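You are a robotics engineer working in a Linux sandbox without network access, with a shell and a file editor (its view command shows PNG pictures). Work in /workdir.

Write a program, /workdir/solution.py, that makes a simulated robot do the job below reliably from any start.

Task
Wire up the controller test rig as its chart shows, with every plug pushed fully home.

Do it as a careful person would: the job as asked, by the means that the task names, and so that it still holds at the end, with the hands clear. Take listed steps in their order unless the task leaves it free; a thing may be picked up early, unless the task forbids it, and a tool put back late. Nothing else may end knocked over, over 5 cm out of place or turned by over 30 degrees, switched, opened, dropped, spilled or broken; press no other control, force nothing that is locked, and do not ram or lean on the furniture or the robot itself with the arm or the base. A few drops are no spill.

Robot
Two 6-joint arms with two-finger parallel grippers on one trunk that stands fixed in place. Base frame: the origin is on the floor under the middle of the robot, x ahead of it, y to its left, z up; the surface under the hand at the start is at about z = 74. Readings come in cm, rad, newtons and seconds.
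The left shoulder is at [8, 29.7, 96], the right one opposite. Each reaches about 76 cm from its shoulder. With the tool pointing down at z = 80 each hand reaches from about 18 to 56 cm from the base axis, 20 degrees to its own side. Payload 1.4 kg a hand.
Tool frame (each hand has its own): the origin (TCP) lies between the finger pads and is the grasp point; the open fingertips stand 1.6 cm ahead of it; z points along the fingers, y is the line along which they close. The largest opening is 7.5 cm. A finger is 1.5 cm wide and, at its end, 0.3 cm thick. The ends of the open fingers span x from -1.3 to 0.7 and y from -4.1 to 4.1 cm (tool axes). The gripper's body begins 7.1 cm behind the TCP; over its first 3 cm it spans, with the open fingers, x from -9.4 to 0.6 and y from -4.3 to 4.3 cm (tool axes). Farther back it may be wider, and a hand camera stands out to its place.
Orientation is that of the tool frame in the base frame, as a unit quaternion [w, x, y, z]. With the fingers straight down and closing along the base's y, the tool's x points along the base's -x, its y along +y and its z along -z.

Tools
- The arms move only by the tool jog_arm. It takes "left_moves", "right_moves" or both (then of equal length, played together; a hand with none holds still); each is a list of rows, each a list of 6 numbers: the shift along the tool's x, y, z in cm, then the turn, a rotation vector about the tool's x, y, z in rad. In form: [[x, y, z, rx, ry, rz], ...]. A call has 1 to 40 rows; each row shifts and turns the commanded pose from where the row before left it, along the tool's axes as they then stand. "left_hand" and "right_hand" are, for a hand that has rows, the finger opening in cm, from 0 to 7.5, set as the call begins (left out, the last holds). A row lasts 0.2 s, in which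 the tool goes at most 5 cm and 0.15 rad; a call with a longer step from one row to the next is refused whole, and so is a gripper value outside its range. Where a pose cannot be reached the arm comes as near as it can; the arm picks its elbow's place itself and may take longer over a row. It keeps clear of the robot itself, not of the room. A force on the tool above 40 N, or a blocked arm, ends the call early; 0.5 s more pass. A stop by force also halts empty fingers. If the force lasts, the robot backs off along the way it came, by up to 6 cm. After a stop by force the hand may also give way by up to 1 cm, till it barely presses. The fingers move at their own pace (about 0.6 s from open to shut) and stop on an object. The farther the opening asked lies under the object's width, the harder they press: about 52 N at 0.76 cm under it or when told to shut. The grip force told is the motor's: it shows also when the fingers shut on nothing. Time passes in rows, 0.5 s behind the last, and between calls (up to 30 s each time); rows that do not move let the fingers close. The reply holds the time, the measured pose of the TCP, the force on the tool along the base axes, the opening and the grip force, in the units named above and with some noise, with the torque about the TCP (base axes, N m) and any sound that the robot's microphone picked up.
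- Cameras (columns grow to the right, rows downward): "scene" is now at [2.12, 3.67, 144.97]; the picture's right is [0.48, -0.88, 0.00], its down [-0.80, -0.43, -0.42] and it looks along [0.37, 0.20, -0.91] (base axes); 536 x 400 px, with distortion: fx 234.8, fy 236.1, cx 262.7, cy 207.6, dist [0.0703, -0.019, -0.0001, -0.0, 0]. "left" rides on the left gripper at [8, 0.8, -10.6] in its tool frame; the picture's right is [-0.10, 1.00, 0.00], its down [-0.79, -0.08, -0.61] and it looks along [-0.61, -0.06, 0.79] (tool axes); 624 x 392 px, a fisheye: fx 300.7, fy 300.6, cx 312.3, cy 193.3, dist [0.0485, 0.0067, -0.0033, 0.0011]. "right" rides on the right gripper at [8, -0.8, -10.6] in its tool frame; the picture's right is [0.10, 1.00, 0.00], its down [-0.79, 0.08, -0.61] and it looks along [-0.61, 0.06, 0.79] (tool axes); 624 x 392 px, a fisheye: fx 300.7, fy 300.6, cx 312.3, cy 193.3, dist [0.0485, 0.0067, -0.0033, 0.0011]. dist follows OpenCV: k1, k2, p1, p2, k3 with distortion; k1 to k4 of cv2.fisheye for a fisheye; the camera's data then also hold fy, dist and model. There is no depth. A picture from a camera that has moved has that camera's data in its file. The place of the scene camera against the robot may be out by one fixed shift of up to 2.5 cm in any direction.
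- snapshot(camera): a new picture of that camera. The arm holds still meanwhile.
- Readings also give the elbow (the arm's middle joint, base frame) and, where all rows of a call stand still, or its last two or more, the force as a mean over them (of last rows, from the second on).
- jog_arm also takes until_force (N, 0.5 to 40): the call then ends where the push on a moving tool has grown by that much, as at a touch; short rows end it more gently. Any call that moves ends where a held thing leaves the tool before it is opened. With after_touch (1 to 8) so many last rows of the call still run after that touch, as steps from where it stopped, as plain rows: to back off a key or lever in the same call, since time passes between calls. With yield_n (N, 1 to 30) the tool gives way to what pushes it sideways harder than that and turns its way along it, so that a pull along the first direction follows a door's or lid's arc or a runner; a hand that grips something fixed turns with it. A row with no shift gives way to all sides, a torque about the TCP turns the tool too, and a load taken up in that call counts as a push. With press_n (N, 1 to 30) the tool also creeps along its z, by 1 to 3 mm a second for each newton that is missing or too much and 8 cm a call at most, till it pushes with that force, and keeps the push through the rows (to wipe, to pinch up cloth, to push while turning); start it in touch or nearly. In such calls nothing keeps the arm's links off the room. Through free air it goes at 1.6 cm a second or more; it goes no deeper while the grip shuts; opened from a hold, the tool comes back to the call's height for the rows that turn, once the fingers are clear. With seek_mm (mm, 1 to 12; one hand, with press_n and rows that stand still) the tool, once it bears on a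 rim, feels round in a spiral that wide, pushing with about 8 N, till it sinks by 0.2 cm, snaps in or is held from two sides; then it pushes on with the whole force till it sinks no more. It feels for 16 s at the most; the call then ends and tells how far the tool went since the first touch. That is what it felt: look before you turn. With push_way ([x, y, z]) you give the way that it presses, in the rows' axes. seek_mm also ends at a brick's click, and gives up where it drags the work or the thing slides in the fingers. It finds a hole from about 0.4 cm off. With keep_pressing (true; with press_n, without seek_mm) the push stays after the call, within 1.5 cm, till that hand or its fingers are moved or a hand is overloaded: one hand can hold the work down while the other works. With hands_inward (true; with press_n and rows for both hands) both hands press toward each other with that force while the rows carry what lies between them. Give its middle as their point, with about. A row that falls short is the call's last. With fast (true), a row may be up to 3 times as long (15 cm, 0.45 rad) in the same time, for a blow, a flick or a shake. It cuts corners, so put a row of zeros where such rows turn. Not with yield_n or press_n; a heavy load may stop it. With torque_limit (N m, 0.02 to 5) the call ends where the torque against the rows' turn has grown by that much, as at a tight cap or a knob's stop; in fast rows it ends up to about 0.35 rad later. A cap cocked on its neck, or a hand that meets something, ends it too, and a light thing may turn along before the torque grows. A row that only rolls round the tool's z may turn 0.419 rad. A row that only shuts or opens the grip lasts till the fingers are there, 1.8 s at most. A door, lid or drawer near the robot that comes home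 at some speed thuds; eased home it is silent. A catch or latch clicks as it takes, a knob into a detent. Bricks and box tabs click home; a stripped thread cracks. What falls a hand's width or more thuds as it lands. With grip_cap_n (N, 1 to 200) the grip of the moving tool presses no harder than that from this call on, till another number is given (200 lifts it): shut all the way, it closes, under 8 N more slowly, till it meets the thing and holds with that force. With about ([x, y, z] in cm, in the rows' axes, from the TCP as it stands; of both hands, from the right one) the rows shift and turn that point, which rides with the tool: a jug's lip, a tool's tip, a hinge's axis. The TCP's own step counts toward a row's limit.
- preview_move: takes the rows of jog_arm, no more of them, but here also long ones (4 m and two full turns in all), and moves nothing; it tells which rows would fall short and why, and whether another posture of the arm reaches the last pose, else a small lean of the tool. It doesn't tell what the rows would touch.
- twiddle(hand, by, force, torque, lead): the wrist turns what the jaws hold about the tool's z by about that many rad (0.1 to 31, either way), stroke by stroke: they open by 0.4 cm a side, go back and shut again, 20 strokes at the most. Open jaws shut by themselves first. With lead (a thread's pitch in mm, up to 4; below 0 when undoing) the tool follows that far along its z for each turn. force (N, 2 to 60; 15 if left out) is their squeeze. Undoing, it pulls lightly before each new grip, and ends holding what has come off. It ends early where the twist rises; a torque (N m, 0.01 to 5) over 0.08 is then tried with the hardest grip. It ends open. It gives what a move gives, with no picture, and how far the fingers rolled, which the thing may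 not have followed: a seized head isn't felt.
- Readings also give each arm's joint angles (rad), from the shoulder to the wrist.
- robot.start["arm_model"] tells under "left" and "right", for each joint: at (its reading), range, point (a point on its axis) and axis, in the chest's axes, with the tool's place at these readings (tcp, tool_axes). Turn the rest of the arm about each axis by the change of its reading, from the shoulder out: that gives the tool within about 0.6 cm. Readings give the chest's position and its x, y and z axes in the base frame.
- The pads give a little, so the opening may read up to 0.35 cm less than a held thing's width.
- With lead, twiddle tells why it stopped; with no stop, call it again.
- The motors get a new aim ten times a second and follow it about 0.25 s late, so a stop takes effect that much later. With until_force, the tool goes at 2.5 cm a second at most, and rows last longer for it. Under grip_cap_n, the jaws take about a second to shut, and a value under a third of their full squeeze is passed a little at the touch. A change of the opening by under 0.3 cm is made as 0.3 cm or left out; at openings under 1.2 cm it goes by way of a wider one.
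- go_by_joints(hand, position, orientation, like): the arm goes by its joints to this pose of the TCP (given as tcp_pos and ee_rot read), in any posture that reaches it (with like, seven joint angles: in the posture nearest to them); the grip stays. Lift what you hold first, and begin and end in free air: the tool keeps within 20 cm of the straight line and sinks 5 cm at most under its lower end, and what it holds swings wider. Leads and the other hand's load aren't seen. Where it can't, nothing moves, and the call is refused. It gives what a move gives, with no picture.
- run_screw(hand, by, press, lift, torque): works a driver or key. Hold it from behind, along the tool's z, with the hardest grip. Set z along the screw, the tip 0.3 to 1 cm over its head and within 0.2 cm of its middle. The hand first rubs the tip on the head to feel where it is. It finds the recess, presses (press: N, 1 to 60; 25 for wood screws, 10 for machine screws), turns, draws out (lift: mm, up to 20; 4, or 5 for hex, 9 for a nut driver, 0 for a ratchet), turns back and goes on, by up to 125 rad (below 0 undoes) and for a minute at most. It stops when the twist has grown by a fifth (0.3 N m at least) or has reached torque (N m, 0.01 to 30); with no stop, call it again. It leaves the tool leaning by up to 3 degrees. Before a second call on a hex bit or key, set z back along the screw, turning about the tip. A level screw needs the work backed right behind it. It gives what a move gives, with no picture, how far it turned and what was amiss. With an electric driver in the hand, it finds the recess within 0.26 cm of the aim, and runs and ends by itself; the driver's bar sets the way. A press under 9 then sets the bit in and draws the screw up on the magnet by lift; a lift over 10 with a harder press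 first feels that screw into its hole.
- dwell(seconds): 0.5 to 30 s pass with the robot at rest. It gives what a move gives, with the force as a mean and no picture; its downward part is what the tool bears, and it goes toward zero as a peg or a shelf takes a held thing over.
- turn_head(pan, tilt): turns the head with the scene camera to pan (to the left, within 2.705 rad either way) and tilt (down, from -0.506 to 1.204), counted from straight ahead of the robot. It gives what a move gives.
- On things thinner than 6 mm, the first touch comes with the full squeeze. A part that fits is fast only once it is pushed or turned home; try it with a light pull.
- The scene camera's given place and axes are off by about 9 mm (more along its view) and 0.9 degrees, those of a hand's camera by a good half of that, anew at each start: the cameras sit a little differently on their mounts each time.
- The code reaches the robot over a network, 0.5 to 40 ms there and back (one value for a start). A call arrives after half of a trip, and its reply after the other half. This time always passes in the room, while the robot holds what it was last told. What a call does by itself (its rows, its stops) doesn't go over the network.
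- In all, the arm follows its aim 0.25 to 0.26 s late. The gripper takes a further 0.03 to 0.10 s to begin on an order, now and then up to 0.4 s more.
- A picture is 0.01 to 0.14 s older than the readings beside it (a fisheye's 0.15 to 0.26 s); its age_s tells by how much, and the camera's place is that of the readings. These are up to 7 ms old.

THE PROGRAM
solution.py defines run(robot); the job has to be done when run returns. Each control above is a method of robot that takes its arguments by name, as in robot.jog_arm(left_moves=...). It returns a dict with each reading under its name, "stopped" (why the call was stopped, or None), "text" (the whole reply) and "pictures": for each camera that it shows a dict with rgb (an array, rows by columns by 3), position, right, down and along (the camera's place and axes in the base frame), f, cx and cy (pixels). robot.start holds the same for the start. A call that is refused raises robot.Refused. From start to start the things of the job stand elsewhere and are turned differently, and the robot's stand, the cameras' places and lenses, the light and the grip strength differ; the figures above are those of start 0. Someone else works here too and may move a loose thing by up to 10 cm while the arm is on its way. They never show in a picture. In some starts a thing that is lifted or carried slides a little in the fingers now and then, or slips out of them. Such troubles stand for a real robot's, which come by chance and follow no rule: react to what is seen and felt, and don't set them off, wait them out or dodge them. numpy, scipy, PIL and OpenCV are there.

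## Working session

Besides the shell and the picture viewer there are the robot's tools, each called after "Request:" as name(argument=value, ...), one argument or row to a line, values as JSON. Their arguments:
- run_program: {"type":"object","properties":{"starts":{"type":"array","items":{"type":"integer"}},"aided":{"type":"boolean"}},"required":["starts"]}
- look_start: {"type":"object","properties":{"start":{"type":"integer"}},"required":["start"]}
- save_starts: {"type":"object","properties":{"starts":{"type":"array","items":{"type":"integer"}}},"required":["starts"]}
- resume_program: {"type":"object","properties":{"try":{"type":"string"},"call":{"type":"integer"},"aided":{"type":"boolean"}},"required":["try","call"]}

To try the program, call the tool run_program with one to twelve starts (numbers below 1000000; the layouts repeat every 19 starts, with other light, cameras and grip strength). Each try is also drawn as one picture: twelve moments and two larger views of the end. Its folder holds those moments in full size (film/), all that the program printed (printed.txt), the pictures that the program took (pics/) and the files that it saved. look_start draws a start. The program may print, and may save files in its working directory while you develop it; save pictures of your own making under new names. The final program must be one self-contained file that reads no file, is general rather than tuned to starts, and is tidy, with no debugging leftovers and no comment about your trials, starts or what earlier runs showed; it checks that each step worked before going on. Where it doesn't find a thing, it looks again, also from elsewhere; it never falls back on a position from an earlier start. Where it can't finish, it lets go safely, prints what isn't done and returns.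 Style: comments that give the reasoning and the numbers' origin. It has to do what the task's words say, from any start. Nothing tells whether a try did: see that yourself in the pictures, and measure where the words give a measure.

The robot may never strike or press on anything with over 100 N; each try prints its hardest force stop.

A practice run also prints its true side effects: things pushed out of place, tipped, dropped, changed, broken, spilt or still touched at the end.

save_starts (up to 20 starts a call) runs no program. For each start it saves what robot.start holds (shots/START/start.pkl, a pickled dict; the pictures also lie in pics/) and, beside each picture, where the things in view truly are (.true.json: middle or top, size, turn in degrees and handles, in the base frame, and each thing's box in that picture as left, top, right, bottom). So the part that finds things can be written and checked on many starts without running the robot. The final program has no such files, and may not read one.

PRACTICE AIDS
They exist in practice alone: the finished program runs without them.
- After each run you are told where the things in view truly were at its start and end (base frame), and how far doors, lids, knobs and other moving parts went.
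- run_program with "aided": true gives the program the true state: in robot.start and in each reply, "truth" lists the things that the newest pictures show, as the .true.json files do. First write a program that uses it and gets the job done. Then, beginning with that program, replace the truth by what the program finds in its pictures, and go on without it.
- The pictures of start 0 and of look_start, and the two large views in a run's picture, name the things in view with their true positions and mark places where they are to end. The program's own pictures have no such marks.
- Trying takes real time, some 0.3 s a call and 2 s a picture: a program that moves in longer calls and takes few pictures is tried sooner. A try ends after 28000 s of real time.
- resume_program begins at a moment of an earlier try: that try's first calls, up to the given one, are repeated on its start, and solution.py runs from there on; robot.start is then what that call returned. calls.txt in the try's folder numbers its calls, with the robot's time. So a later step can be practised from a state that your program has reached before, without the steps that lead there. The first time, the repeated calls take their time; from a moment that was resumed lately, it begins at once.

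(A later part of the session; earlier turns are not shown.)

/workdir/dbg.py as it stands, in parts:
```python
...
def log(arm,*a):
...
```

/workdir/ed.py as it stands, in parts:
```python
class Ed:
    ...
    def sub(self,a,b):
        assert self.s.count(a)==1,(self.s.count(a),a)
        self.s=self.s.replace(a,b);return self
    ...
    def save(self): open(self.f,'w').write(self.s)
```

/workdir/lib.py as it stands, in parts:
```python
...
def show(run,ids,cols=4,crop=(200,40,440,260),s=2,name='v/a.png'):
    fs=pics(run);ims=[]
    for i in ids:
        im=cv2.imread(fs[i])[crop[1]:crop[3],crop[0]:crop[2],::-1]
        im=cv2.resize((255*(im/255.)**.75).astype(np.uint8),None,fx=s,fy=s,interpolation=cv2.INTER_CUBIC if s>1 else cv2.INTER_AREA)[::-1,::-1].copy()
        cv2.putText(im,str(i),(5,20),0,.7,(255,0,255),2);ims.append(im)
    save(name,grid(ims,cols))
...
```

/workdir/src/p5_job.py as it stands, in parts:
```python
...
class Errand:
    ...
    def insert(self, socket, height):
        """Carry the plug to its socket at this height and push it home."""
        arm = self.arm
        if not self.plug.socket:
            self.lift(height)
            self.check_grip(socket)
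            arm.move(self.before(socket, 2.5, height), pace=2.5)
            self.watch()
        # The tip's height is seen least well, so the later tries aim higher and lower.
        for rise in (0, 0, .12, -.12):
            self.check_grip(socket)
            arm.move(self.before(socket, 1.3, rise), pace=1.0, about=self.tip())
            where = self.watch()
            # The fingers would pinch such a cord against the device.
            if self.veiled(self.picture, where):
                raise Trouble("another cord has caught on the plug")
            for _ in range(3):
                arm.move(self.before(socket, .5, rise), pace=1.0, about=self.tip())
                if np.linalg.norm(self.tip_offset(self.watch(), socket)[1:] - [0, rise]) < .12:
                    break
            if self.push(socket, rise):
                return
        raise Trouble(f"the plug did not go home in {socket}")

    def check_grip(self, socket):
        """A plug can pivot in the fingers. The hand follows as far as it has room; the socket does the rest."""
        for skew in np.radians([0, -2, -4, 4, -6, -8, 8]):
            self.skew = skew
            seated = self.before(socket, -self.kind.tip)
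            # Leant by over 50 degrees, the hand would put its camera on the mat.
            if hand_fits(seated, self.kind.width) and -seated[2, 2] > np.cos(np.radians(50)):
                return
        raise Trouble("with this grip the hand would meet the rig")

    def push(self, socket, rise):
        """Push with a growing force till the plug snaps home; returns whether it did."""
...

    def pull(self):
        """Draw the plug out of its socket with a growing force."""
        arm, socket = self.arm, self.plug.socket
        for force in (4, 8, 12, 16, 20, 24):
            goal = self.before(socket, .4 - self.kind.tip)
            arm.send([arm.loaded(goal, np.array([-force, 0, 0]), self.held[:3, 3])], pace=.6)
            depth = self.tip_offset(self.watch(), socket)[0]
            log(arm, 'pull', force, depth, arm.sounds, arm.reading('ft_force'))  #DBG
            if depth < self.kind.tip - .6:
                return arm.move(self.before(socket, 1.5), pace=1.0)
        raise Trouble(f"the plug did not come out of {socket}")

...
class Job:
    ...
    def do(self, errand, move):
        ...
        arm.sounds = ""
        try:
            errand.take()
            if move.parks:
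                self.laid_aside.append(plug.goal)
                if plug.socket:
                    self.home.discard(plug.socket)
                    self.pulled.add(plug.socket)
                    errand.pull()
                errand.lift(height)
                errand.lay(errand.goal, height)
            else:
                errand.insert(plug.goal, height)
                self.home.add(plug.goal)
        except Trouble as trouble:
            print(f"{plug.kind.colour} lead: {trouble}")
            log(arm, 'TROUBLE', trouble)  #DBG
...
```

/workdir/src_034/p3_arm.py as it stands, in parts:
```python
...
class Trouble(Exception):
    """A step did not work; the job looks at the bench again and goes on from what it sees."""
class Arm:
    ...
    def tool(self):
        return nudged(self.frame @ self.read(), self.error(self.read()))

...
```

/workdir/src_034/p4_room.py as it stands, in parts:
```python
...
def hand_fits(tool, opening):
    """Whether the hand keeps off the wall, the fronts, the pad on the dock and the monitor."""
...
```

```bash
cd /workdir && sed -n '100,128p' runs/035_start950008/log.txt | cut -c1-230; grep -h " held " runs/035*/log.txt | sed 's/.*\[//;s/\]//' | awk '{print $3}' | sort -n | awk '{a[NR]=$1}END{print a[1],a[int(NR*.05)],a[int(NR/2)],a[int(NR*.95)],a[NR-1],a[NR]}'
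```

```text
175 l #47 RESULT PAD 2 snap 19 [-0.04  0.    0.  ] [-1.  -0.9 -2.3]
182 l #49 SURVEY 0 [18, 17] barrel(-10.5,-13.8,-17) audio(-4.0,22.2,+14) video(-7.3,-17.6,+6) barrel(-7.8,-5.0,-17) audio(-6.1,31.2,+14) video(-6.2,-26.9,+3)
182 l #49 order HEADSET:13.3+0.0+11.9 AUDIO:0.0+0.0+4.6 POWER:0.0+0.0+5.4 12 V:2.6+0.0+10.6 VIDEO:4.0+0.0+0.6 IN:0.0+0.0+13.2
182 l #49 CHOSEN audio AUDIO cost 4.6 room 3.00 False shed 0.0 40 1.9 0 False 
193 l #49 lag [ 0.54  0.81 -0.02 -0.02 -0.38  0.59]
193 l #50 confirm 10 1.0 [ 0.06  0.01  0.02 -0.04  0.16 -0.26]
193 l #50 refit 10 1.0 [ 0.01 -0.    0.04 -0.08  0.28 -0.27]
197 l #50 lag [-1.31 -0.22 -0.31 -0.17  0.47 -0.45]
197 l #51 refit 8 1.0 [-0.   -0.01 -0.05  0.19 -0.87  0.06]
197 l #51 hover 1.7 [0.33 0.03 0.16]
200 l #51 lag [-1.65 -0.61 -1.48 -0.12  0.48 -0.27]
200 l #52 refit 6 0.99 [-0.01  0.02 -0.02  0.01 -0.11 -0.18]
200 l #52 hover 0.8 [ 0.23 -0.02  0.19]
202 l #53 refit 7 0.94 [-0.   -0.02 -0.1   0.01 -0.04  0.34]
202 l #53 down [-0.13  0.03  0.05] [-6.5  0.5 12. ]
204 l #53 gap 0.94 1.05
204 l #54 watch 6 0.84 sh [-3.95 22.19 -2.68] rot [-0.18  0.38 14.03] c [-1.99  0.02 -0.56]
204 l #54 held [-1.99  0.02 -0.56]
206 l #54 lag [ 0.37 -0.43  1.93  0.04  0.01 -0.11]
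206 l #55 watch 7 0.83 sh [-4.02 22.18  1.41] rot [ 0.03 -0.72 13.67] c [-2.    0.02 -0.51]
208 l #55 lag [ 0.53  1.32 -1.18  0.28  0.09  0.82]
208 l #56 watch 19 0.78 sh [-3.76  9.12  2.33] rot [ -0.15 -21.04  -1.31] c [-2.41  0.01 -0.07]
212 l #56 lag [ 0.79 -0.07  0.55 -0.1  -0.24 -0.45]
212 l #57 watch 16 0.92 sh [-2.8   9.25 -0.16] rot [0.33 0.61 0.32] c [-2.41  0.01 -0.09]
212 l #57 snag 0.0
216 l #57 lag [ 2.44 -1.53  1.05 -0.37 -0.46 -0.1 ]
216 l #58 watch 14 0.93 sh [-2.27  9.32 -0.16] rot [0.31 0.63 0.09] c [-2.41  0.02 -0.1 ]
219 l #58 lag [-0.11 -0.67  0.06  0.07 -0.15 -0.23]
219 l #59 watch 14 0.86 sh [-2.    9.29 -0.  ] rot [-0.09  0.16  0.41] c [-2.4   0.02 -0.1 ]
-0.64 -0.6 -0.49 -0.34 #77 2.54
```

```bash
cd /workdir && grep " RESULT " runs/02[5-9]*/log.txt runs/03*/log.txt | grep -v snap | cut -c1-150; echo; grep -h " RESULT " runs/02[5-9]*/log.txt runs/03*/log.txt | grep snap | sed 's/12 V/12V/;s/PAD 2/PAD2/' | awk '{c[$5" "$7]++}END{for(k in c)print k,c[k]}' | sort -k1,1 -k2,2n | awk '{s[$1]=s[$1]" "$2":"$3}END{for(k in s)print k,s[k]}'; echo; grep " watch " runs/02[89]*/log.txt runs/035*/log.txt | sed 's/[][]/ /g' | awk '{f=$1; sub(/:.*/,"",f); c1=$(NF-2); c3=$NF; if(f==pf && $3==pn+1 && ((c1-p1)^2+(c3-p3)^2>0.04)) print f,$3,p1,p3,"->",c1,c3; pf=f; n=$3; sub(/#/,"",n); $3=n; pn=n; p1=c1;p3=c3}' | head
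```

```text
runs/025_start20/log.txt:345 l #95 RESULT VIDEO  16 [-0.94  0.04  0.08] [-9.5  1.   9.3]
runs/025_start20/log.txt:370 l #102 RESULT VIDEO  12 [-1.01  0.06  0.08] [-6.8  2.6  8.4]
runs/025_start20/log.txt:400 l #110 RESULT VIDEO  12 [-1.03  0.06  0.1 ] [-6.8 -0.2  4.7]
runs/025_start20/log.txt:440 l #121 RESULT VIDEO  19 [-1.05  0.02  0.07] [-7.  -0.1 17.1]
runs/026_start31/log.txt:323 l #88 RESULT DATA  3 [-0.7   0.06  0.  ] [-2.7  0.9 -0.7]
runs/027_start28/log.txt:1154 l #315 RESULT DATA  3 [-0.7  -0.02  0.02] [-8.1 -0.3  8.4]
runs/027_start28/log.txt:1176 l #321 RESULT DATA  3 [-0.7  -0.07 -0.03] [-5.5 -1.3  2.4]
runs/027_start28/log.txt:1195 l #326 RESULT DATA  3 [-0.7   0.04 -0.01] [ 3.3 -0.5 -3.3]
runs/028_start39/log.txt:651 l #178 RESULT VIDEO  3 [-1.   -0.02 -0.03] [-3.9  1.3 -0.8]
runs/031_start61/log.txt:239 l #63 RESULT DATA  3 [-0.7   0.03  0.02] [-9.2 -0.5  8.1]
runs/031_start65/log.txt:105 l #29 RESULT DATA  28 [-0.3   0.19 -0.04] [-5.9 -1.2  1.8]
runs/031_start65/log.txt:269 l #73 RESULT VIDEO  3 [-1.    0.04 -0.02] [-5.8  0.5  4.1]
runs/031_start65/log.txt:305 l #83 RESULT VIDEO  19 [-0.73  0.07  0.04] [-4.2  1.  -0.5]
runs/031_start65/log.txt:337 l #92 RESULT VIDEO  19 [-0.81  0.06  0.05] [-2.3 -1.9  1.1]
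runs/031_start68/log.txt:179 l #48 RESULT HEADSET  28 [-0.88  0.42 -0.26] [-3.6 -1.2  0.6]
runs/032_start68/log.txt:503 r #145 RESULT VIDEO  19 [-0.72  0.05  0.02] [-5.2 -1.   0.3]
runs/034_start81/log.txt:596 l #163 RESULT VIDEO  3 [-1.    0.03 -0.01] [-3.1  0.9 -1.6]
runs/035_start570004/log.txt:584 l #165 RESULT VIDEO  3 [-1.    0.03  0.01] [-4.  -0.1  2.6]
runs/035_start950008/log.txt:241 l #65 RESULT AUDIO  22 [-0.28 -0.06 -0.05] [-1.7 -0.1 -1. ]
runs/035_start950008/log.txt:278 l #75 RESULT AUDIO  22 [-0.22 -0.06 -0.05] [-4.5 -1.3 -0.5]

12V  16:8 19:60 22:3
VIDEO  16:2 19:54 22:14 25:1
IN  16:5 19:38 22:18 25:10
DATA  7:2 12:9 16:29 19:22 22:7 25:1
PAD2  16:11 19:32 22:25 25:1 28:1
HEADSET  16:12 19:37 22:14 25:7 28:1
AUDIO  16:16 19:43 22:18 25:2
POWER  16:6 19:48 22:15 25:2
```

```bash
cd /workdir && python - <<'EOF'
import glob,re,numpy as np
for f in sorted(glob.glob('runs/02[5-9]*/log.txt')+glob.glob('runs/035*/log.txt')):
    prev=None
    for l in open(f):
        if 'CHOSEN' in l: prev=None;ch=l.split()[4:6]
        m=re.search(r'#(\d+) watch .* sh \[(.*?)\] rot \[(.*?)\] c \[(.*)\]',l)
        if m:
            c=np.array(m[4].split(),float)
            if prev is not None and np.linalg.norm(c-prev)>.2: print(f[5:-8],ch,m[1],prev,'->',c,'sh',m[2],'rot',m[3])
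            prev=c
EOF
```

```text
025_start23 ['video', 'IN'] 171 [-1.94 -0.03 -0.43] -> [-1.58  0.   -0.53] sh  -0.54 -24.91   0.01 rot 0.35 0.97 0.32
026_start31 ['slim', 'DATA'] 86 [-2.1  -0.01 -0.39] -> [-1.75 -0.03 -0.49] sh -1.   17.34  0.09 rot  0.04  1.49 -0.  
026_start34 ['audio', 'AUDIO'] 73 [-1.87 -0.01 -0.45] -> [-1.49 -0.03 -0.59] sh -0.93  9.2   0.13 rot -0.23  1.3  -0.54
028_start39 ['video', 'VIDEO'] 179 [-1.95  0.03 -0.6 ] -> [-2.28  0.03 -0.5 ] sh -1.93 -9.18  0.29 rot -0.59 -1.08  0.27
035_start380002 ['audio', 'HEADSET'] 64 [-2.    0.01 -0.44] -> [-1.63 -0.02 -0.57] sh -2.24 23.47  0.17 rot -0.19  1.53 -0.22
035_start950008 ['audio', 'AUDIO'] 56 [-2.    0.02 -0.51] -> [-2.41  0.01 -0.07] sh -3.76  9.12  2.33 rot  -0.15 -21.04  -1.31
```

```bash
cd /workdir && grep -A16 -B6 "#64 watch" runs/035_start380002/log.txt | grep -v " lag " | cut -c1-170; python - <<'EOF'
from lib import *
show('035_start950008',[54,55,56,57],2,(180,100,480,330),2)
EOF
```

```text
220 l #62 watch 12 0.59 sh [-3.98 23.6  -0.04] rot [-0.23 -0.08  1.2 ] c [-2.    0.01 -0.44]
224 l #63 watch 12 0.62 sh [-3.25 23.45 -0.23] rot [-0.54  1.09 -0.26] c [-2.    0.01 -0.44]
224 l #63 snag 0.0
228 l #64 watch 11 0.76 sh [-2.24 23.47  0.17] rot [-0.19  1.53 -0.22] c [-1.63 -0.02 -0.57]
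232 l #65 watch 11 0.78 sh [-1.98 23.5  -0.03] rot [-0.03 -0.57 -0.13] c [-1.64 -0.02 -0.56]
235 l #66 watch 10 0.68 sh [-1.44 23.47  0.1 ] rot [ 0.05  0.78 -0.18] c [-1.64 -0.02 -0.56]
238 l #67 watch 10 0.73 sh [-1.27 23.46 -0.03] rot [ 0.7  -4.13 -0.32] c [-1.7  -0.01 -0.59]
238 l #67 push 2.5  [ 0.23 -0.05  0.07] trim [ 0.    0.05 -0.12] [ 0.8 -0.1 -2.3] None
241 l #68 watch 10 0.74 sh [-1.17 23.46  0.01] rot [ 0.18 -3.05 -0.28] c [-1.75 -0.01 -0.6 ]
241 l #68 push 3  [ 0.33 -0.05  0.09] trim [ 0.    0.08 -0.11] [-2.9 -0.4  0.3] None
245 l #69 watch 10 0.73 sh [-0.98 23.46  0.05] rot [ 0.2  -2.14 -0.21] c [-1.75 -0.01 -0.61]
245 l #69 push 7  [ 0.52 -0.05  0.1 ] trim [0. 0. 0.] [-2.7  0.1 -2.3] None
249 l #70 watch 10 0.74 sh [-0.79 23.46  0.05] rot [ 0.16 -2.19 -0.22] c [-1.75 -0.   -0.61]
249 l #70 push 12  [ 0.7  -0.05  0.11] trim [0. 0. 0.] [-13.1  -1.3   1.7] None
252 l #71 watch 10 0.73 sh [-0.68 23.47  0.06] rot [ 0.29 -2.08 -0.24] c [-1.75 -0.01 -0.6 ]
252 l #71 push 16  [ 0.82 -0.04  0.12] trim [0. 0. 0.] [-16.7   0.    7.4] None
255 l #72 watch 10 0.7 sh [-0.59 23.46  0.07] rot [ 0.47 -1.66 -0.21] c [-1.75 -0.   -0.61]
255 l #72 push 19  [ 0.91 -0.05  0.11] trim [0. 0. 0.] [-18.1  -1.9   3.5] None
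259 l #72 TEXT heard: snap
```

View /workdir/v/a.png

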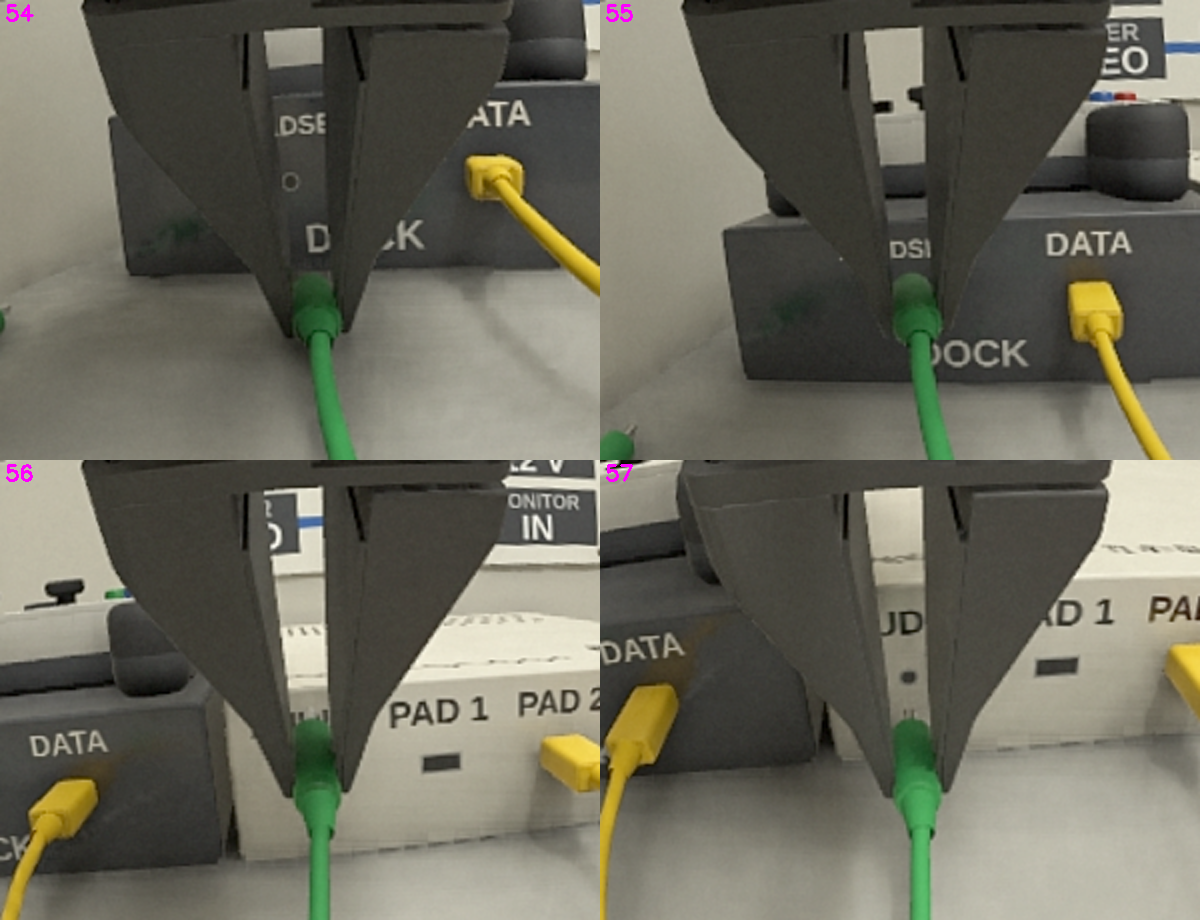

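```bash
cd /workdir && python - <<'EOF'
from ed import Ed
Ed('src/p5_job.py').sub('''            if self.push(socket, rise):
                return
''','''            if self.push(socket, rise):
                return
            # Just moving back would twist a plug that is stuck part way out of the fingers.
            if (arm.tool() @ self.held)[0, 3] > -.6:
                self.pull(socket)
''').sub('''            # Leant by over 50 degrees, the hand would put its camera on the mat.
            if hand_fits(seated, self.kind.width) and -seated[2, 2] > np.cos(np.radians(50)):
                return
        raise Trouble("with this grip the hand would meet the rig")
''','''            # More upright, the wrist is too weak for the push; leant more, the camera meets the mat.
            if hand_fits(seated, self.kind.width) and 28 < np.degrees(np.arccos(-seated[2, 2])) < 50:
                return
        raise Trouble("the plug sits too badly in the fingers to be pushed home")
''').sub('''    def pull(self):
        """Draw the plug out of its socket with a growing force."""
        arm, socket = self.arm, self.plug.socket
''','''    def pull(self, socket):
        """Draw the plug out of a socket with a growing force."""
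        arm = self.arm
''').sub('errand.pull()','errand.pull(plug.socket)').save()
EOF
./build.sh; python - <<'EOF'
import glob,re,numpy as np
# how leant was the hand at the pushes so far? (pitch of held plug at first watch)
v=[]
for f in sorted(glob.glob('/workdir/runs/02[89]*/log.txt')+glob.glob('/workdir/runs/035*/log.txt')):
    for l in open(f):
        if 'CHOSEN' in l and '[' not in l:
            v.append(l.split('shed')[1].split()[1])
import collections;print(collections.Counter(v))
EOF
```

```text
1829 solution.py
Counter({'40': 232, '36': 1, '32': 1})
```

Request:
run_program(
  starts=[950008,228010,323011,418012,513013,608014,703015,798016,893017,988018],
)

```text
start 950008: the program ran to its end; ended at 590 s after 391 calls; force stops 0; side effects: none; picture: runs/036_start950008/film.png
truly, at the start (base frame, cm): green lead middle [31.3, 38.5, 74.2]; green audio plug middle [41.0, 45.5, 74.5], turned -77.0 degrees; green audio plug middle [43.1, 36.6, 74.5], turned -77.0 degrees; yellow lead middle [32.1, 26.5, 74.2]; yellow slim data plug middle [43.7, 27.8, 74.5], turned -107.0 degrees; yellow wide data plug middle [41.2, 19.0, 74.5], turned -107.0 degrees; red lead middle [27.3, 8.6, 74.2]; red barrel plug middle [39.1, 9.8, 74.6], turned -107.0 degrees; red barrel plug middle [36.3, 1.0, 74.6], turned -107.0 degrees; blue lead middle [29.2, -9.1, 74.2]; blue video plug middle [39.5, -3.2, 74.6], turned -83.0 degrees; blue video plug middle [40.5, -12.3, 74.6], turned -83.0 degrees; door lever middle [8.9, 52.2, 102.1], turned to -0.0 degrees (shut 0.0, open 40.0); stick module carton middle [37.0, -28.6, 75.0], turned -90.0 degrees; battery carton middle [46.0, -28.6, 74.9], turned -90.0 degrees; spares box left side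 middle [29.0, -37.2, 74.1], turned to 0.0 degrees (shut 90.0, open 0.0)
truly, at the end (base frame, cm): green lead middle [36.4, 30.7, 75.6]; green audio plug middle [47.1, 38.0, 77.2], turned -90.0 degrees; green audio plug middle [47.1, 23.7, 77.2], turned -90.0 degrees; yellow lead middle [36.6, 23.1, 75.5]; yellow slim data plug middle [46.7, 31.7, 77.2], turned -90.0 degrees; yellow wide data plug middle [46.7, 14.5, 77.1], turned -90.0 degrees; red lead middle [36.2, 4.0, 75.6]; red barrel plug middle [46.9, 9.9, 77.2], turned -90.0 degrees; red barrel plug middle [46.9, -2.1, 77.2], turned -90.0 degrees; blue lead middle [36.5, -2.5, 75.7]; blue video plug middle [46.8, 5.3, 77.2], turned -90.0 degrees; blue video plug middle [46.8, -10.5, 77.2], turned -91.0 degrees; stick module carton middle [37.0, -28.6, 75.0], turned -90.0 degrees; battery carton middle [46.0, -28.6, 74.9], turned -90.0 degrees; door lever middle [8.9, 52.2, 102.1], turned to -0.0 degrees (shut 0.0, open 40.0); spares box left back ear middle [37.3, -37.2, 74.1], turned to 0.0 degrees (shut 90.0, open 0.0)
truly, parts that move: door lever turns from 0 (shut) to 40 (open) degrees: -0 at the start, -0 to -0 on the way, -0 at the end; spares box left side turns from 90 (shut) to 0 (open) degrees: 0 at the start, 0 to 0 on the way, 0 at the end; spares box left back ear turns from 90 (shut) to 0 (open) degrees: 0 at the start, 0 to 0 on the way, 0 at the end; spares box left lid wing turns from 90 (shut) to 0 (open) degrees: 0 at the start, 0 to 0 on the way, 0 at the end
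All plugs are home.

start 228010: the program ran to its end; ended at 637 s after 417 calls; force stops 0; side effects: none; picture: runs/036_start228010/film.png
truly, at the start (base frame, cm): green lead middle [23.5, 33.4, 74.2]; green audio plug middle [34.2, 39.0, 74.5], turned -85.0 degrees; green audio plug middle [35.0, 29.9, 74.5], turned -85.0 degrees; yellow lead middle [28.9, 24.7, 74.5]; yellow slim data plug middle [40.8, 24.0, 74.5], turned -123.0 degrees; yellow wide data plug middle [35.9, 16.3, 74.5], turned -123.0 degrees; red lead middle [32.5, 14.6, 74.2]; red barrel plug middle [44.1, 17.0, 74.6], turned -101.0 degrees; red barrel plug middle [42.3, 8.0, 74.6], turned -101.0 degrees; blue lead middle [25.2, -3.5, 74.2]; blue video plug middle [31.9, 6.2, 74.6], turned -58.0 degrees; blue video plug middle [36.8, -1.6, 74.6], turned -58.0 degrees; door lever middle [8.9, 52.2, 102.1], turned to -0.0 degrees (shut 0.0, open 40.0); stick module carton middle [37.0, -28.6, 75.0], turned -90.0 degrees; battery carton middle [46.0, -28.6, 74.9], turned -90.0 degrees; spares box left side middle [29.0, -37.2, 74.1], turned to 0.0 degrees (shut 90.0, open 0.0)
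truly, at the end (base frame, cm): green lead middle [36.4, 30.9, 75.6]; green audio plug middle [47.1, 38.0, 77.2], turned -90.0 degrees; green audio plug middle [47.1, 23.7, 77.2], turned -90.0 degrees; yellow lead middle [36.8, 21.9, 75.7]; yellow slim data plug middle [46.6, 31.6, 77.2], turned -87.0 degrees; yellow wide data plug middle [46.8, 14.5, 77.2], turned -90.0 degrees; red lead middle [36.2, 3.8, 75.6]; red barrel plug middle [46.9, 9.9, 77.2], turned -89.0 degrees; red barrel plug middle [46.9, -2.1, 77.2], turned -90.0 degrees; blue lead middle [36.5, -2.6, 75.5]; blue video plug middle [46.8, 5.3, 77.2], turned -89.0 degrees; blue video plug middle [46.8, -10.5, 77.2], turned -91.0 degrees; stick module carton middle [37.0, -28.6, 75.0], turned -90.0 degrees; battery carton middle [46.0, -28.6, 74.9], turned -90.0 degrees; door lever middle [8.9, 52.2, 102.1], turned to -0.0 degrees (shut 0.0, open 40.0); spares box left back ear middle [37.3, -37.2, 74.1], turned to 0.0 degrees (shut 90.0, open 0.0)
truly, parts that move: door lever turns from 0 (shut) to 40 (open) degrees: -0 at the start, -0 to -0 on the way, -0 at the end; spares box left side turns from 90 (shut) to 0 (open) degrees: 0 at the start, 0 to 0 on the way, 0 at the end; spares box left back ear turns from 90 (shut) to 0 (open) degrees: 0 at the start, 0 to 0 on the way, 0 at the end; spares box left lid wing turns from 90 (shut) to 0 (open) degrees: 0 at the start, 0 to 0 on the way, 0 at the end
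All plugs are home.

start 323011: the program ran to its end; ended at 568 s after 385 calls; force stops 0; side effects: none; picture: runs/036_start323011/film.png
truly, at the start (base frame, cm): green lead middle [25.0, 28.3, 74.2]; green audio plug middle [32.4, 37.7, 74.5], turned -61.0 degrees; green audio plug middle [36.9, 29.7, 74.5], turned -61.0 degrees; yellow lead middle [32.4, 25.9, 74.7]; yellow slim data plug middle [44.0, 25.7, 74.5], turned -115.0 degrees; yellow wide data plug middle [40.2, 17.3, 74.5], turned -115.0 degrees; red lead middle [27.1, 2.7, 74.2]; red barrel plug middle [35.9, 10.6, 74.6], turned -71.0 degrees; red barrel plug middle [38.9, 1.9, 74.6], turned -71.0 degrees; blue lead middle [29.9, -14.6, 74.2]; blue video plug middle [38.6, -6.7, 74.6], turned -71.0 degrees; blue video plug middle [41.6, -15.3, 74.6], turned -71.0 degrees; door lever middle [8.9, 52.2, 102.1], turned to -0.0 degrees (shut 0.0, open 40.0); stick module carton middle [37.0, -28.6, 75.0], turned -90.0 degrees; battery carton middle [46.0, -28.6, 74.9], turned -90.0 degrees; spares box left side middle [29.0, -37.2, 74.1], turned to 0.0 degrees (shut 90.0, open 0.0)
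truly, at the end (base frame, cm): green lead middle [36.4, 30.9, 75.6]; green audio plug middle [47.1, 38.0, 77.2], turned -90.0 degrees; green audio plug middle [47.1, 23.7, 77.2], turned -90.0 degrees; yellow lead middle [36.7, 23.0, 75.8]; yellow slim data plug middle [46.7, 31.7, 77.2], turned -90.0 degrees; yellow wide data plug middle [46.8, 14.5, 77.2], turned -90.0 degrees; red lead middle [36.2, 4.0, 75.6]; red barrel plug middle [46.9, 9.9, 77.2], turned -90.0 degrees; red barrel plug middle [46.9, -2.1, 77.2], turned -90.0 degrees; blue lead middle [36.5, -2.5, 75.6]; blue video plug middle [46.8, 5.3, 77.2], turned -90.0 degrees; blue video plug middle [46.8, -10.5, 77.1], turned -91.0 degrees; stick module carton middle [37.0, -28.6, 75.0], turned -90.0 degrees; battery carton middle [46.0, -28.6, 74.9], turned -90.0 degrees; door lever middle [8.9, 52.2, 102.1], turned to -0.0 degrees (shut 0.0, open 40.0); spares box left back ear middle [37.3, -37.2, 74.1], turned to 0.0 degrees (shut 90.0, open 0.0)
truly, parts that move: door lever turns from 0 (shut) to 40 (open) degrees: -0 at the start, -0 to -0 on the way, -0 at the end; spares box left side turns from 90 (shut) to 0 (open) degrees: 0 at the start, 0 to 0 on the way, 0 at the end; spares box left back ear turns from 90 (shut) to 0 (open) degrees: 0 at the start, 0 to 0 on the way, 0 at the end; spares box left lid wing turns from 90 (shut) to 0 (open) degrees: 0 at the start, 0 to 0 on the way, 0 at the end
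All plugs are home.

start 418012: the program ran to its end; ended at 696 s after 456 calls; force stops 0; side effects: none; picture: runs/036_start418012/film.png
truly, at the start (base frame, cm): green lead middle [31.0, 40.4, 74.2]; green audio plug middle [38.9, 49.5, 74.5], turned -63.0 degrees; green audio plug middle [43.0, 41.3, 74.5], turned -63.0 degrees; yellow lead middle [28.6, 29.5, 74.4]; yellow slim data plug middle [39.4, 35.0, 74.5], turned -80.0 degrees; yellow wide data plug middle [39.2, 26.1, 74.5], turned -82.0 degrees; red lead middle [30.3, 20.3, 74.3]; red barrel plug middle [42.0, 18.3, 74.6], turned -121.0 degrees; red barrel plug middle [37.1, 10.8, 74.6], turned -121.0 degrees; blue lead middle [32.5, 4.7, 74.2]; blue video plug middle [43.2, 9.8, 74.6], turned -87.0 degrees; blue video plug middle [43.6, 0.6, 74.6], turned -87.0 degrees; spares box middle [29.0, -38.0, 74.1], turned -90.0 degrees; spares box back wall middle [37.3, -38.0, 74.1], turned to -0.0 degrees (shut 90.0, open 0.0); spares box left side middle [29.0, -27.2, 74.1], turned to 0.0 degrees (shut 90.0, open 0.0); spares box left back ear middle [37.3, -27.2, 74.1], turned to 0.0 degrees (shut 90.0, open 0.0)
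truly, at the end (base frame, cm): green lead middle [36.4, 40.9, 75.6]; green audio plug middle [47.1, 48.0, 77.2], turned -90.0 degrees; green audio plug middle [47.1, 33.7, 77.2], turned -90.0 degrees; yellow lead middle [36.6, 33.1, 75.6]; yellow slim data plug middle [46.7, 41.7, 77.2], turned -90.0 degrees; yellow wide data plug middle [46.8, 24.5, 77.1], turned -90.0 degrees; red lead middle [36.2, 14.1, 75.6]; red barrel plug middle [46.9, 19.9, 77.2], turned -90.0 degrees; red barrel plug middle [46.9, 7.9, 77.2], turned -90.0 degrees; blue lead middle [36.5, 7.5, 75.6]; blue video plug middle [46.8, 15.3, 77.2], turned -89.0 degrees; blue video plug middle [46.8, -0.5, 77.2], turned -91.0 degrees; stick module carton middle [37.0, -18.6, 75.0], turned -90.0 degrees; battery carton middle [46.0, -18.6, 74.9], turned -90.0 degrees; spares box left back ear middle [37.3, -27.2, 74.1], turned to 0.0 degrees (shut 90.0, open 0.0); spares box left side middle [29.0, -27.2, 74.1], turned to 0.0 degrees (shut 90.0, open 0.0)
truly, parts that move: spares box back wall turns from 90 (shut) to 0 (open) degrees: -0 at the start, -0 to -0 on the way, -0 at the end; spares box left side turns from 90 (shut) to 0 (open) degrees: 0 at the start, 0 to 0 on the way, 0 at the end; spares box left back ear turns from 90 (shut) to 0 (open) degrees: 0 at the start, 0 to 0 on the way, 0 at the end; door lever turns from 0 (shut) to 40 (open) degrees: -0 at the start, -0 to -0 on the way, -0 at the end; spares box left lid wing turns from 90 (shut) to 0 (open) degrees: 0 at the start, 0 to 0 on the way, 0 at the end
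All plugs are home.

start 513013: the program ran to its end; ended at 756 s after 489 calls; force stops 0; side effects: none; picture: runs/036_start513013/film.png
truly, at the start (base frame, cm): green lead middle [25.1, 37.2, 74.2]; green audio plug middle [36.8, 40.3, 74.5], turned -98.0 degrees; green audio plug middle [35.5, 31.2, 74.5], turned -98.0 degrees; yellow lead middle [32.4, 20.4, 74.2]; yellow slim data plug middle [42.2, 26.8, 74.5], turned -80.0 degrees; yellow wide data plug middle [43.9, 17.8, 74.5], turned -80.0 degrees; red lead middle [27.2, 15.0, 74.4]; red barrel plug middle [38.9, 13.9, 74.6], turned -118.0 degrees; red barrel plug middle [34.6, 5.6, 74.6], turned -120.0 degrees; blue lead middle [26.7, -8.2, 74.2]; blue video plug middle [36.0, -0.9, 74.6], turned -75.0 degrees; blue video plug middle [38.3, -9.8, 74.6], turned -75.0 degrees; door lever middle [8.9, 52.2, 102.1], turned to -0.0 degrees (shut 0.0, open 40.0); stick module carton middle [37.0, -28.6, 75.0], turned -90.0 degrees; battery carton middle [46.0, -28.6, 74.9], turned -90.0 degrees; spares box left side middle [29.0, -37.2, 74.1], turned to 0.0 degrees (shut 90.0, open 0.0)
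truly, at the end (base frame, cm): green lead middle [36.4, 30.8, 75.6]; green audio plug middle [47.1, 38.0, 77.2], turned -90.0 degrees; green audio plug middle [47.1, 23.7, 77.2], turned -90.0 degrees; yellow lead middle [36.7, 23.1, 75.5]; yellow slim data plug middle [46.7, 31.7, 77.2], turned -90.0 degrees; yellow wide data plug middle [46.8, 14.5, 77.2], turned -90.0 degrees; red lead middle [36.2, 3.7, 75.6]; red barrel plug middle [46.9, 9.9, 77.2], turned -90.0 degrees; red barrel plug middle [46.9, -2.1, 77.2], turned -89.0 degrees; blue lead middle [36.5, -2.7, 75.4]; blue video plug middle [46.8, 5.2, 77.1], turned -89.0 degrees; blue video plug middle [46.8, -10.5, 77.2], turned -90.0 degrees; stick module carton middle [37.0, -28.6, 75.0], turned -90.0 degrees; battery carton middle [46.0, -28.6, 74.9], turned -90.0 degrees; door lever middle [8.9, 52.2, 102.1], turned to -0.0 degrees (shut 0.0, open 40.0); spares box left back ear middle [37.3, -37.2, 74.1], turned to 0.0 degrees (shut 90.0, open 0.0)
truly, parts that move: door lever turns from 0 (shut) to 40 (open) degrees: -0 at the start, -0 to -0 on the way, -0 at the end; spares box left side turns from 90 (shut) to 0 (open) degrees: 0 at the start, 0 to 0 on the way, 0 at the end; spares box left back ear turns from 90 (shut) to 0 (open) degrees: 0 at the start, 0 to 0 on the way, 0 at the end; spares box left lid wing turns from 90 (shut) to 0 (open) degrees: 0 at the start, 0 to 0 on the way, 0 at the end
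green lead: the plug sits too badly in the fingers to be pushed home
All plugs are home.

start 608014: the program ran to its end; ended at 644 s after 444 calls; force stops 0; side effects: none; picture: runs/036_start608014/film.png
truly, at the start (base frame, cm): green lead middle [31.7, 40.3, 74.2]; green audio plug middle [43.5, 42.3, 74.5], turned -103.0 degrees; green audio plug middle [41.5, 33.4, 74.5], turned -103.0 degrees; yellow lead middle [25.6, 21.7, 74.4]; yellow slim data plug middle [36.9, 26.3, 74.5], turned -90.0 degrees; yellow wide data plug middle [35.8, 16.8, 74.6], turned -89.0 degrees; red lead middle [32.5, 15.3, 74.2]; red barrel plug middle [43.7, 19.2, 74.6], turned -94.0 degrees; red barrel plug middle [43.1, 10.0, 74.6], turned -94.0 degrees; blue lead middle [29.4, -12.0, 74.2]; blue video plug middle [37.1, -3.1, 74.6], turned -64.0 degrees; blue video plug middle [41.1, -11.4, 74.6], turned -64.0 degrees; door lever middle [8.9, 52.2, 102.1], turned to -0.0 degrees (shut 0.0, open 40.0); stick module carton middle [37.0, -28.6, 75.0], turned -90.0 degrees; battery carton middle [46.0, -28.6, 74.9], turned -90.0 degrees; spares box left side middle [29.0, -37.2, 74.1], turned to 0.0 degrees (shut 90.0, open 0.0)
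truly, at the end (base frame, cm): green lead middle [36.4, 30.8, 75.6]; green audio plug middle [47.1, 38.0, 77.2], turned -90.0 degrees; green audio plug middle [47.1, 23.7, 77.2], turned -90.0 degrees; yellow lead middle [38.1, 19.9, 76.1]; yellow slim data plug middle [46.7, 31.7, 77.2], turned -89.0 degrees; yellow wide data plug middle [46.8, 14.5, 77.2], turned -88.0 degrees; red lead middle [36.4, 5.1, 75.6]; red barrel plug middle [46.9, 9.9, 77.2], turned -90.0 degrees; red barrel plug middle [46.9, -2.1, 77.2], turned -90.0 degrees; blue lead middle [36.4, -2.7, 75.5]; blue video plug middle [46.8, 5.2, 77.2], turned -88.0 degrees; blue video plug middle [46.7, -10.5, 77.2], turned -91.0 degrees; stick module carton middle [37.0, -28.6, 75.0], turned -90.0 degrees; battery carton middle [46.0, -28.6, 74.9], turned -90.0 degrees; door lever middle [8.9, 52.2, 102.1], turned to -0.0 degrees (shut 0.0, open 40.0); spares box left back ear middle [37.3, -37.2, 74.1], turned to 0.0 degrees (shut 90.0, open 0.0)
truly, parts that move: door lever turns from 0 (shut) to 40 (open) degrees: -0 at the start, -0 to -0 on the way, -0 at the end; spares box left side turns from 90 (shut) to 0 (open) degrees: 0 at the start, 0 to 0 on the way, 0 at the end; spares box left back ear turns from 90 (shut) to 0 (open) degrees: 0 at the start, 0 to 0 on the way, 0 at the end; spares box left lid wing turns from 90 (shut) to 0 (open) degrees: 0 at the start, 0 to 0 on the way, 0 at the end
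All plugs are home.

start 703015: the program ran to its end; ended at 651 s after 432 calls; force stops 0; side effects: none; picture: runs/036_start703015/film.png
truly, at the start (base frame, cm): green lead middle [24.6, 22.9, 74.3]; green audio plug middle [33.2, 31.1, 74.5], turned -68.0 degrees; green audio plug middle [36.4, 23.4, 74.6], turned -66.0 degrees; yellow lead middle [30.0, 23.6, 74.3]; yellow slim data plug middle [40.9, 27.5, 74.5], turned -94.0 degrees; yellow wide data plug middle [40.6, 18.3, 74.5], turned -92.0 degrees; red lead middle [26.8, 11.3, 74.2]; red barrel plug middle [38.5, 12.9, 74.6], turned -105.0 degrees; red barrel plug middle [36.1, 4.0, 74.6], turned -105.0 degrees; blue lead middle [31.4, -6.0, 74.2]; blue video plug middle [42.8, -2.8, 74.6], turned -97.0 degrees; blue video plug middle [41.6, -11.9, 74.6], turned -97.0 degrees; door lever middle [8.9, 52.2, 102.1], turned to -0.0 degrees (shut 0.0, open 40.0); stick module carton middle [37.0, -28.6, 75.0], turned -90.0 degrees; battery carton middle [46.0, -28.6, 74.9], turned -90.0 degrees; spares box left side middle [29.0, -37.2, 74.1], turned to 0.0 degrees (shut 90.0, open 0.0)
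truly, at the end (base frame, cm): green lead middle [36.4, 30.7, 75.6]; green audio plug middle [47.1, 38.0, 77.2], turned -90.0 degrees; green audio plug middle [47.1, 23.7, 77.2], turned -90.0 degrees; yellow lead middle [36.6, 23.0, 75.5]; yellow slim data plug middle [46.7, 31.7, 77.2], turned -89.0 degrees; yellow wide data plug middle [46.8, 14.5, 77.2], turned -90.0 degrees; red lead middle [36.2, 3.7, 75.6]; red barrel plug middle [46.7, 9.9, 77.2], turned -90.0 degrees; red barrel plug middle [46.9, -2.1, 77.2], turned -90.0 degrees; blue lead middle [36.5, -2.7, 75.5]; blue video plug middle [46.8, 5.3, 77.2], turned -90.0 degrees; blue video plug middle [46.8, -10.5, 77.2], turned -90.0 degrees; stick module carton middle [37.0, -28.6, 75.0], turned -90.0 degrees; battery carton middle [46.0, -28.6, 74.9], turned -90.0 degrees; door lever middle [8.9, 52.2, 102.1], turned to -0.0 degrees (shut 0.0, open 40.0); spares box left back ear middle [37.3, -37.2, 74.1], turned to 0.0 degrees (shut 90.0, open 0.0)
truly, parts that move: door lever turns from 0 (shut) to 40 (open) degrees: -0 at the start, -0 to -0 on the way, -0 at the end; spares box left side turns from 90 (shut) to 0 (open) degrees: 0 at the start, 0 to 0 on the way, 0 at the end; spares box left back ear turns from 90 (shut) to 0 (open) degrees: 0 at the start, 0 to 0 on the way, 0 at the end; spares box left lid wing turns from 90 (shut) to 0 (open) degrees: 0 at the start, 0 to 0 on the way, 0 at the end
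All plugs are home.

start 798016: the program ran to its end; ended at 653 s after 434 calls; force stops 0; side effects: none; picture: runs/036_start798016/film.png
truly, at the start (base frame, cm): green lead middle [30.3, 41.5, 74.2]; green audio plug middle [42.2, 39.6, 74.5], turned -122.0 degrees; green audio plug middle [37.3, 31.7, 74.5], turned -122.0 degrees; yellow lead middle [26.7, 16.5, 74.3]; yellow slim data plug middle [34.5, 25.2, 74.5], turned -65.0 degrees; yellow wide data plug middle [38.5, 16.9, 74.5], turned -64.0 degrees; red lead middle [26.6, 10.3, 74.3]; red barrel plug middle [38.2, 11.5, 74.6], turned -109.0 degrees; red barrel plug middle [35.8, 2.6, 74.6], turned -107.0 degrees; blue lead middle [27.5, -14.5, 74.2]; blue video plug middle [35.7, -6.1, 74.6], turned -67.0 degrees; blue video plug middle [39.3, -14.6, 74.6], turned -67.0 degrees; door lever middle [8.9, 52.2, 102.1], turned to -0.0 degrees (shut 0.0, open 40.0); stick module carton middle [37.0, -28.6, 75.0], turned -90.0 degrees; battery carton middle [46.0, -28.6, 74.9], turned -90.0 degrees; spares box left side middle [29.0, -37.2, 74.1], turned to 0.0 degrees (shut 90.0, open 0.0)
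truly, at the end (base frame, cm): green lead middle [36.4, 31.0, 75.6]; green audio plug middle [47.1, 38.0, 77.2], turned -90.0 degrees; green audio plug middle [47.1, 23.7, 77.2], turned -90.0 degrees; yellow lead middle [36.6, 22.9, 75.6]; yellow slim data plug middle [46.7, 31.6, 77.2], turned -88.0 degrees; yellow wide data plug middle [46.8, 14.5, 77.2], turned -90.0 degrees; red lead middle [36.2, 3.9, 75.5]; red barrel plug middle [46.9, 9.9, 77.2], turned -90.0 degrees; red barrel plug middle [46.9, -2.1, 77.2], turned -90.0 degrees; blue lead middle [36.4, -2.5, 75.6]; blue video plug middle [46.8, 5.2, 77.2], turned -89.0 degrees; blue video plug middle [46.8, -10.5, 77.1], turned -91.0 degrees; stick module carton middle [37.0, -28.6, 75.0], turned -90.0 degrees; battery carton middle [46.0, -28.6, 74.9], turned -90.0 degrees; door lever middle [8.9, 52.2, 102.1], turned to -0.0 degrees (shut 0.0, open 40.0); spares box left back ear middle [37.3, -37.2, 74.1], turned to 0.0 degrees (shut 90.0, open 0.0)
truly, parts that move: door lever turns from 0 (shut) to 40 (open) degrees: -0 at the start, -0 to -0 on the way, -0 at the end; spares box left side turns from 90 (shut) to 0 (open) degrees: 0 at the start, 0 to 0 on the way, 0 at the end; spares box left back ear turns from 90 (shut) to 0 (open) degrees: 0 at the start, 0 to 0 on the way, 0 at the end; spares box left lid wing turns from 90 (shut) to 0 (open) degrees: 0 at the start, 0 to 0 on the way, 0 at the end
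All plugs are home.

start 893017: the program ran to its end; ended at 723 s after 525 calls; force stops 0; side effects: none; picture: runs/036_start893017/film.png
truly, at the start (base frame, cm): green lead middle [25.8, 31.9, 74.2]; green audio plug middle [36.4, 37.6, 74.5], turned -84.0 degrees; green audio plug middle [37.3, 28.5, 74.5], turned -84.0 degrees; yellow lead middle [23.7, 17.5, 74.2]; yellow slim data plug middle [35.8, 23.5, 74.5], turned -75.0 degrees; yellow wide data plug middle [32.9, 13.2, 74.5], turned -83.0 degrees; red lead middle [26.5, 6.2, 74.2]; red barrel plug middle [36.8, 8.8, 74.6], turned -105.0 degrees; red barrel plug middle [37.8, 0.9, 74.6], turned -96.0 degrees; blue lead middle [30.7, -7.0, 74.2]; blue video plug middle [42.5, -6.7, 74.6], turned -112.0 degrees; blue video plug middle [39.2, -15.2, 74.6], turned -112.0 degrees; door lever middle [8.9, 52.2, 102.1], turned to -0.0 degrees (shut 0.0, open 40.0); stick module carton middle [37.0, -28.6, 75.0], turned -90.0 degrees; battery carton middle [46.0, -28.6, 74.9], turned -90.0 degrees
truly, at the end (base frame, cm): green lead middle [36.4, 30.8, 75.6]; green audio plug middle [47.1, 38.0, 77.2], turned -90.0 degrees; green audio plug middle [47.1, 23.7, 77.2], turned -90.0 degrees; yellow lead middle [36.7, 23.1, 75.5]; yellow slim data plug middle [46.7, 31.7, 77.2], turned -90.0 degrees; yellow wide data plug middle [46.8, 14.5, 77.1], turned -90.0 degrees; red lead middle [36.2, 3.7, 75.6]; red barrel plug middle [46.8, 9.9, 77.2], turned -90.0 degrees; red barrel plug middle [46.9, -2.1, 77.2], turned -90.0 degrees; blue lead middle [36.5, -2.6, 75.8]; blue video plug middle [46.8, 5.3, 77.2], turned -90.0 degrees; blue video plug middle [46.8, -10.5, 77.2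], turned -90.0 degrees; stick module carton middle [37.0, -28.6, 75.0], turned -90.0 degrees; battery carton middle [46.0, -28.6, 74.9], turned -90.0 degrees; door lever middle [8.9, 52.2, 102.1], turned to -0.0 degrees (shut 0.0, open 40.0); spares box left back ear middle [37.3, -37.2, 74.1], turned to 0.0 degrees (shut 90.0, open 0.0)
truly, parts that move: door lever turns from 0 (shut) to 40 (open) degrees: -0 at the start, -0 to -0 on the way, -0 at the end; spares box left side turns from 90 (shut) to 0 (open) degrees: 0 at the start, 0 to 0 on the way, 0 at the end; spares box left back ear turns from 90 (shut) to 0 (open) degrees: 0 at the start, 0 to 0 on the way, 0 at the end; spares box left lid wing turns from 90 (shut) to 0 (open) degrees: 0 at the start, 0 to 0 on the way, 0 at the end
yellow lead: the right arm did not get where it was sent
All plugs are home.

start 988018: the program ran to its end; ended at 575 s after 385 calls; force stops 0; side effects: none; picture: runs/036_start988018/film.png
truly, at the start (base frame, cm): green lead middle [24.9, 32.6, 74.4]; green audio plug middle [36.2, 37.3, 74.5], turned -89.0 degrees; green audio plug middle [35.8, 27.7, 74.5], turned -91.0 degrees; yellow lead middle [30.5, 25.6, 74.2]; yellow slim data plug middle [42.0, 27.7, 74.5], turned -106.0 degrees; yellow wide data plug middle [40.0, 18.5, 74.5], turned -103.0 degrees; red lead middle [28.7, 2.0, 74.2]; red barrel plug middle [38.0, 9.2, 74.6], turned -75.0 degrees; red barrel plug middle [40.4, 0.3, 74.6], turned -75.0 degrees; blue lead middle [31.3, -9.0, 74.2]; blue video plug middle [42.1, -4.3, 74.6], turned -90.0 degrees; blue video plug middle [42.1, -13.5, 74.6], turned -90.0 degrees; spares box left side middle [29.0, -37.2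, 74.1], turned to 0.0 degrees (shut 90.0, open 0.0); spares box left back ear middle [37.3, -37.2, 74.1], turned to 0.0 degrees (shut 90.0, open 0.0); stick module carton middle [37.0, -28.6, 75.0], turned -90.0 degrees; spares box left front ear middle [20.5, -37.2, 74.1], turned to -0.0 degrees (shut 90.0, open 0.0)
truly, at the end (base frame, cm): green lead middle [36.4, 30.8, 75.7]; green audio plug middle [47.1, 38.0, 77.2], turned -90.0 degrees; green audio plug middle [47.1, 23.7, 77.2], turned -90.0 degrees; yellow lead middle [36.7, 23.2, 75.5]; yellow slim data plug middle [46.7, 31.7, 77.2], turned -90.0 degrees; yellow wide data plug middle [46.8, 14.5, 77.2], turned -90.0 degrees; red lead middle [36.2, 4.0, 75.6]; red barrel plug middle [46.9, 9.9, 77.2], turned -89.0 degrees; red barrel plug middle [46.9, -2.1, 77.2], turned -90.0 degrees; blue lead middle [36.4, -2.6, 75.6]; blue video plug middle [46.8, 5.3, 77.2], turned -89.0 degrees; blue video plug middle [46.8, -10.5, 77.2], turned -91.0 degrees; stick module carton middle [37.0, -28.6, 75.0], turned -90.0 degrees; battery carton middle [46.0, -28.6, 74.9], turned -90.0 degrees; spares box left back ear middle [37.3, -37.2, 74.1], turned to 0.0 degrees (shut 90.0, open 0.0); spares box left side middle [29.0, -37.2, 74.1], turned to 0.0 degrees (shut 90.0, open 0.0)
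truly, parts that move: spares box left side turns from 90 (shut) to 0 (open) degrees: 0 at the start, 0 to 0 on the way, 0 at the end; spares box left back ear turns from 90 (shut) to 0 (open) degrees: 0 at the start, 0 to 0 on the way, 0 at the end; spares box left front ear turns from 90 (shut) to 0 (open) degrees: -0 at the start, -0 to -0 on the way, -0 at the end; spares box left lid wing turns from 90 (shut) to 0 (open) degrees: 0 at the start, 0 to 0 on the way, 0 at the end
All plugs are home.
```

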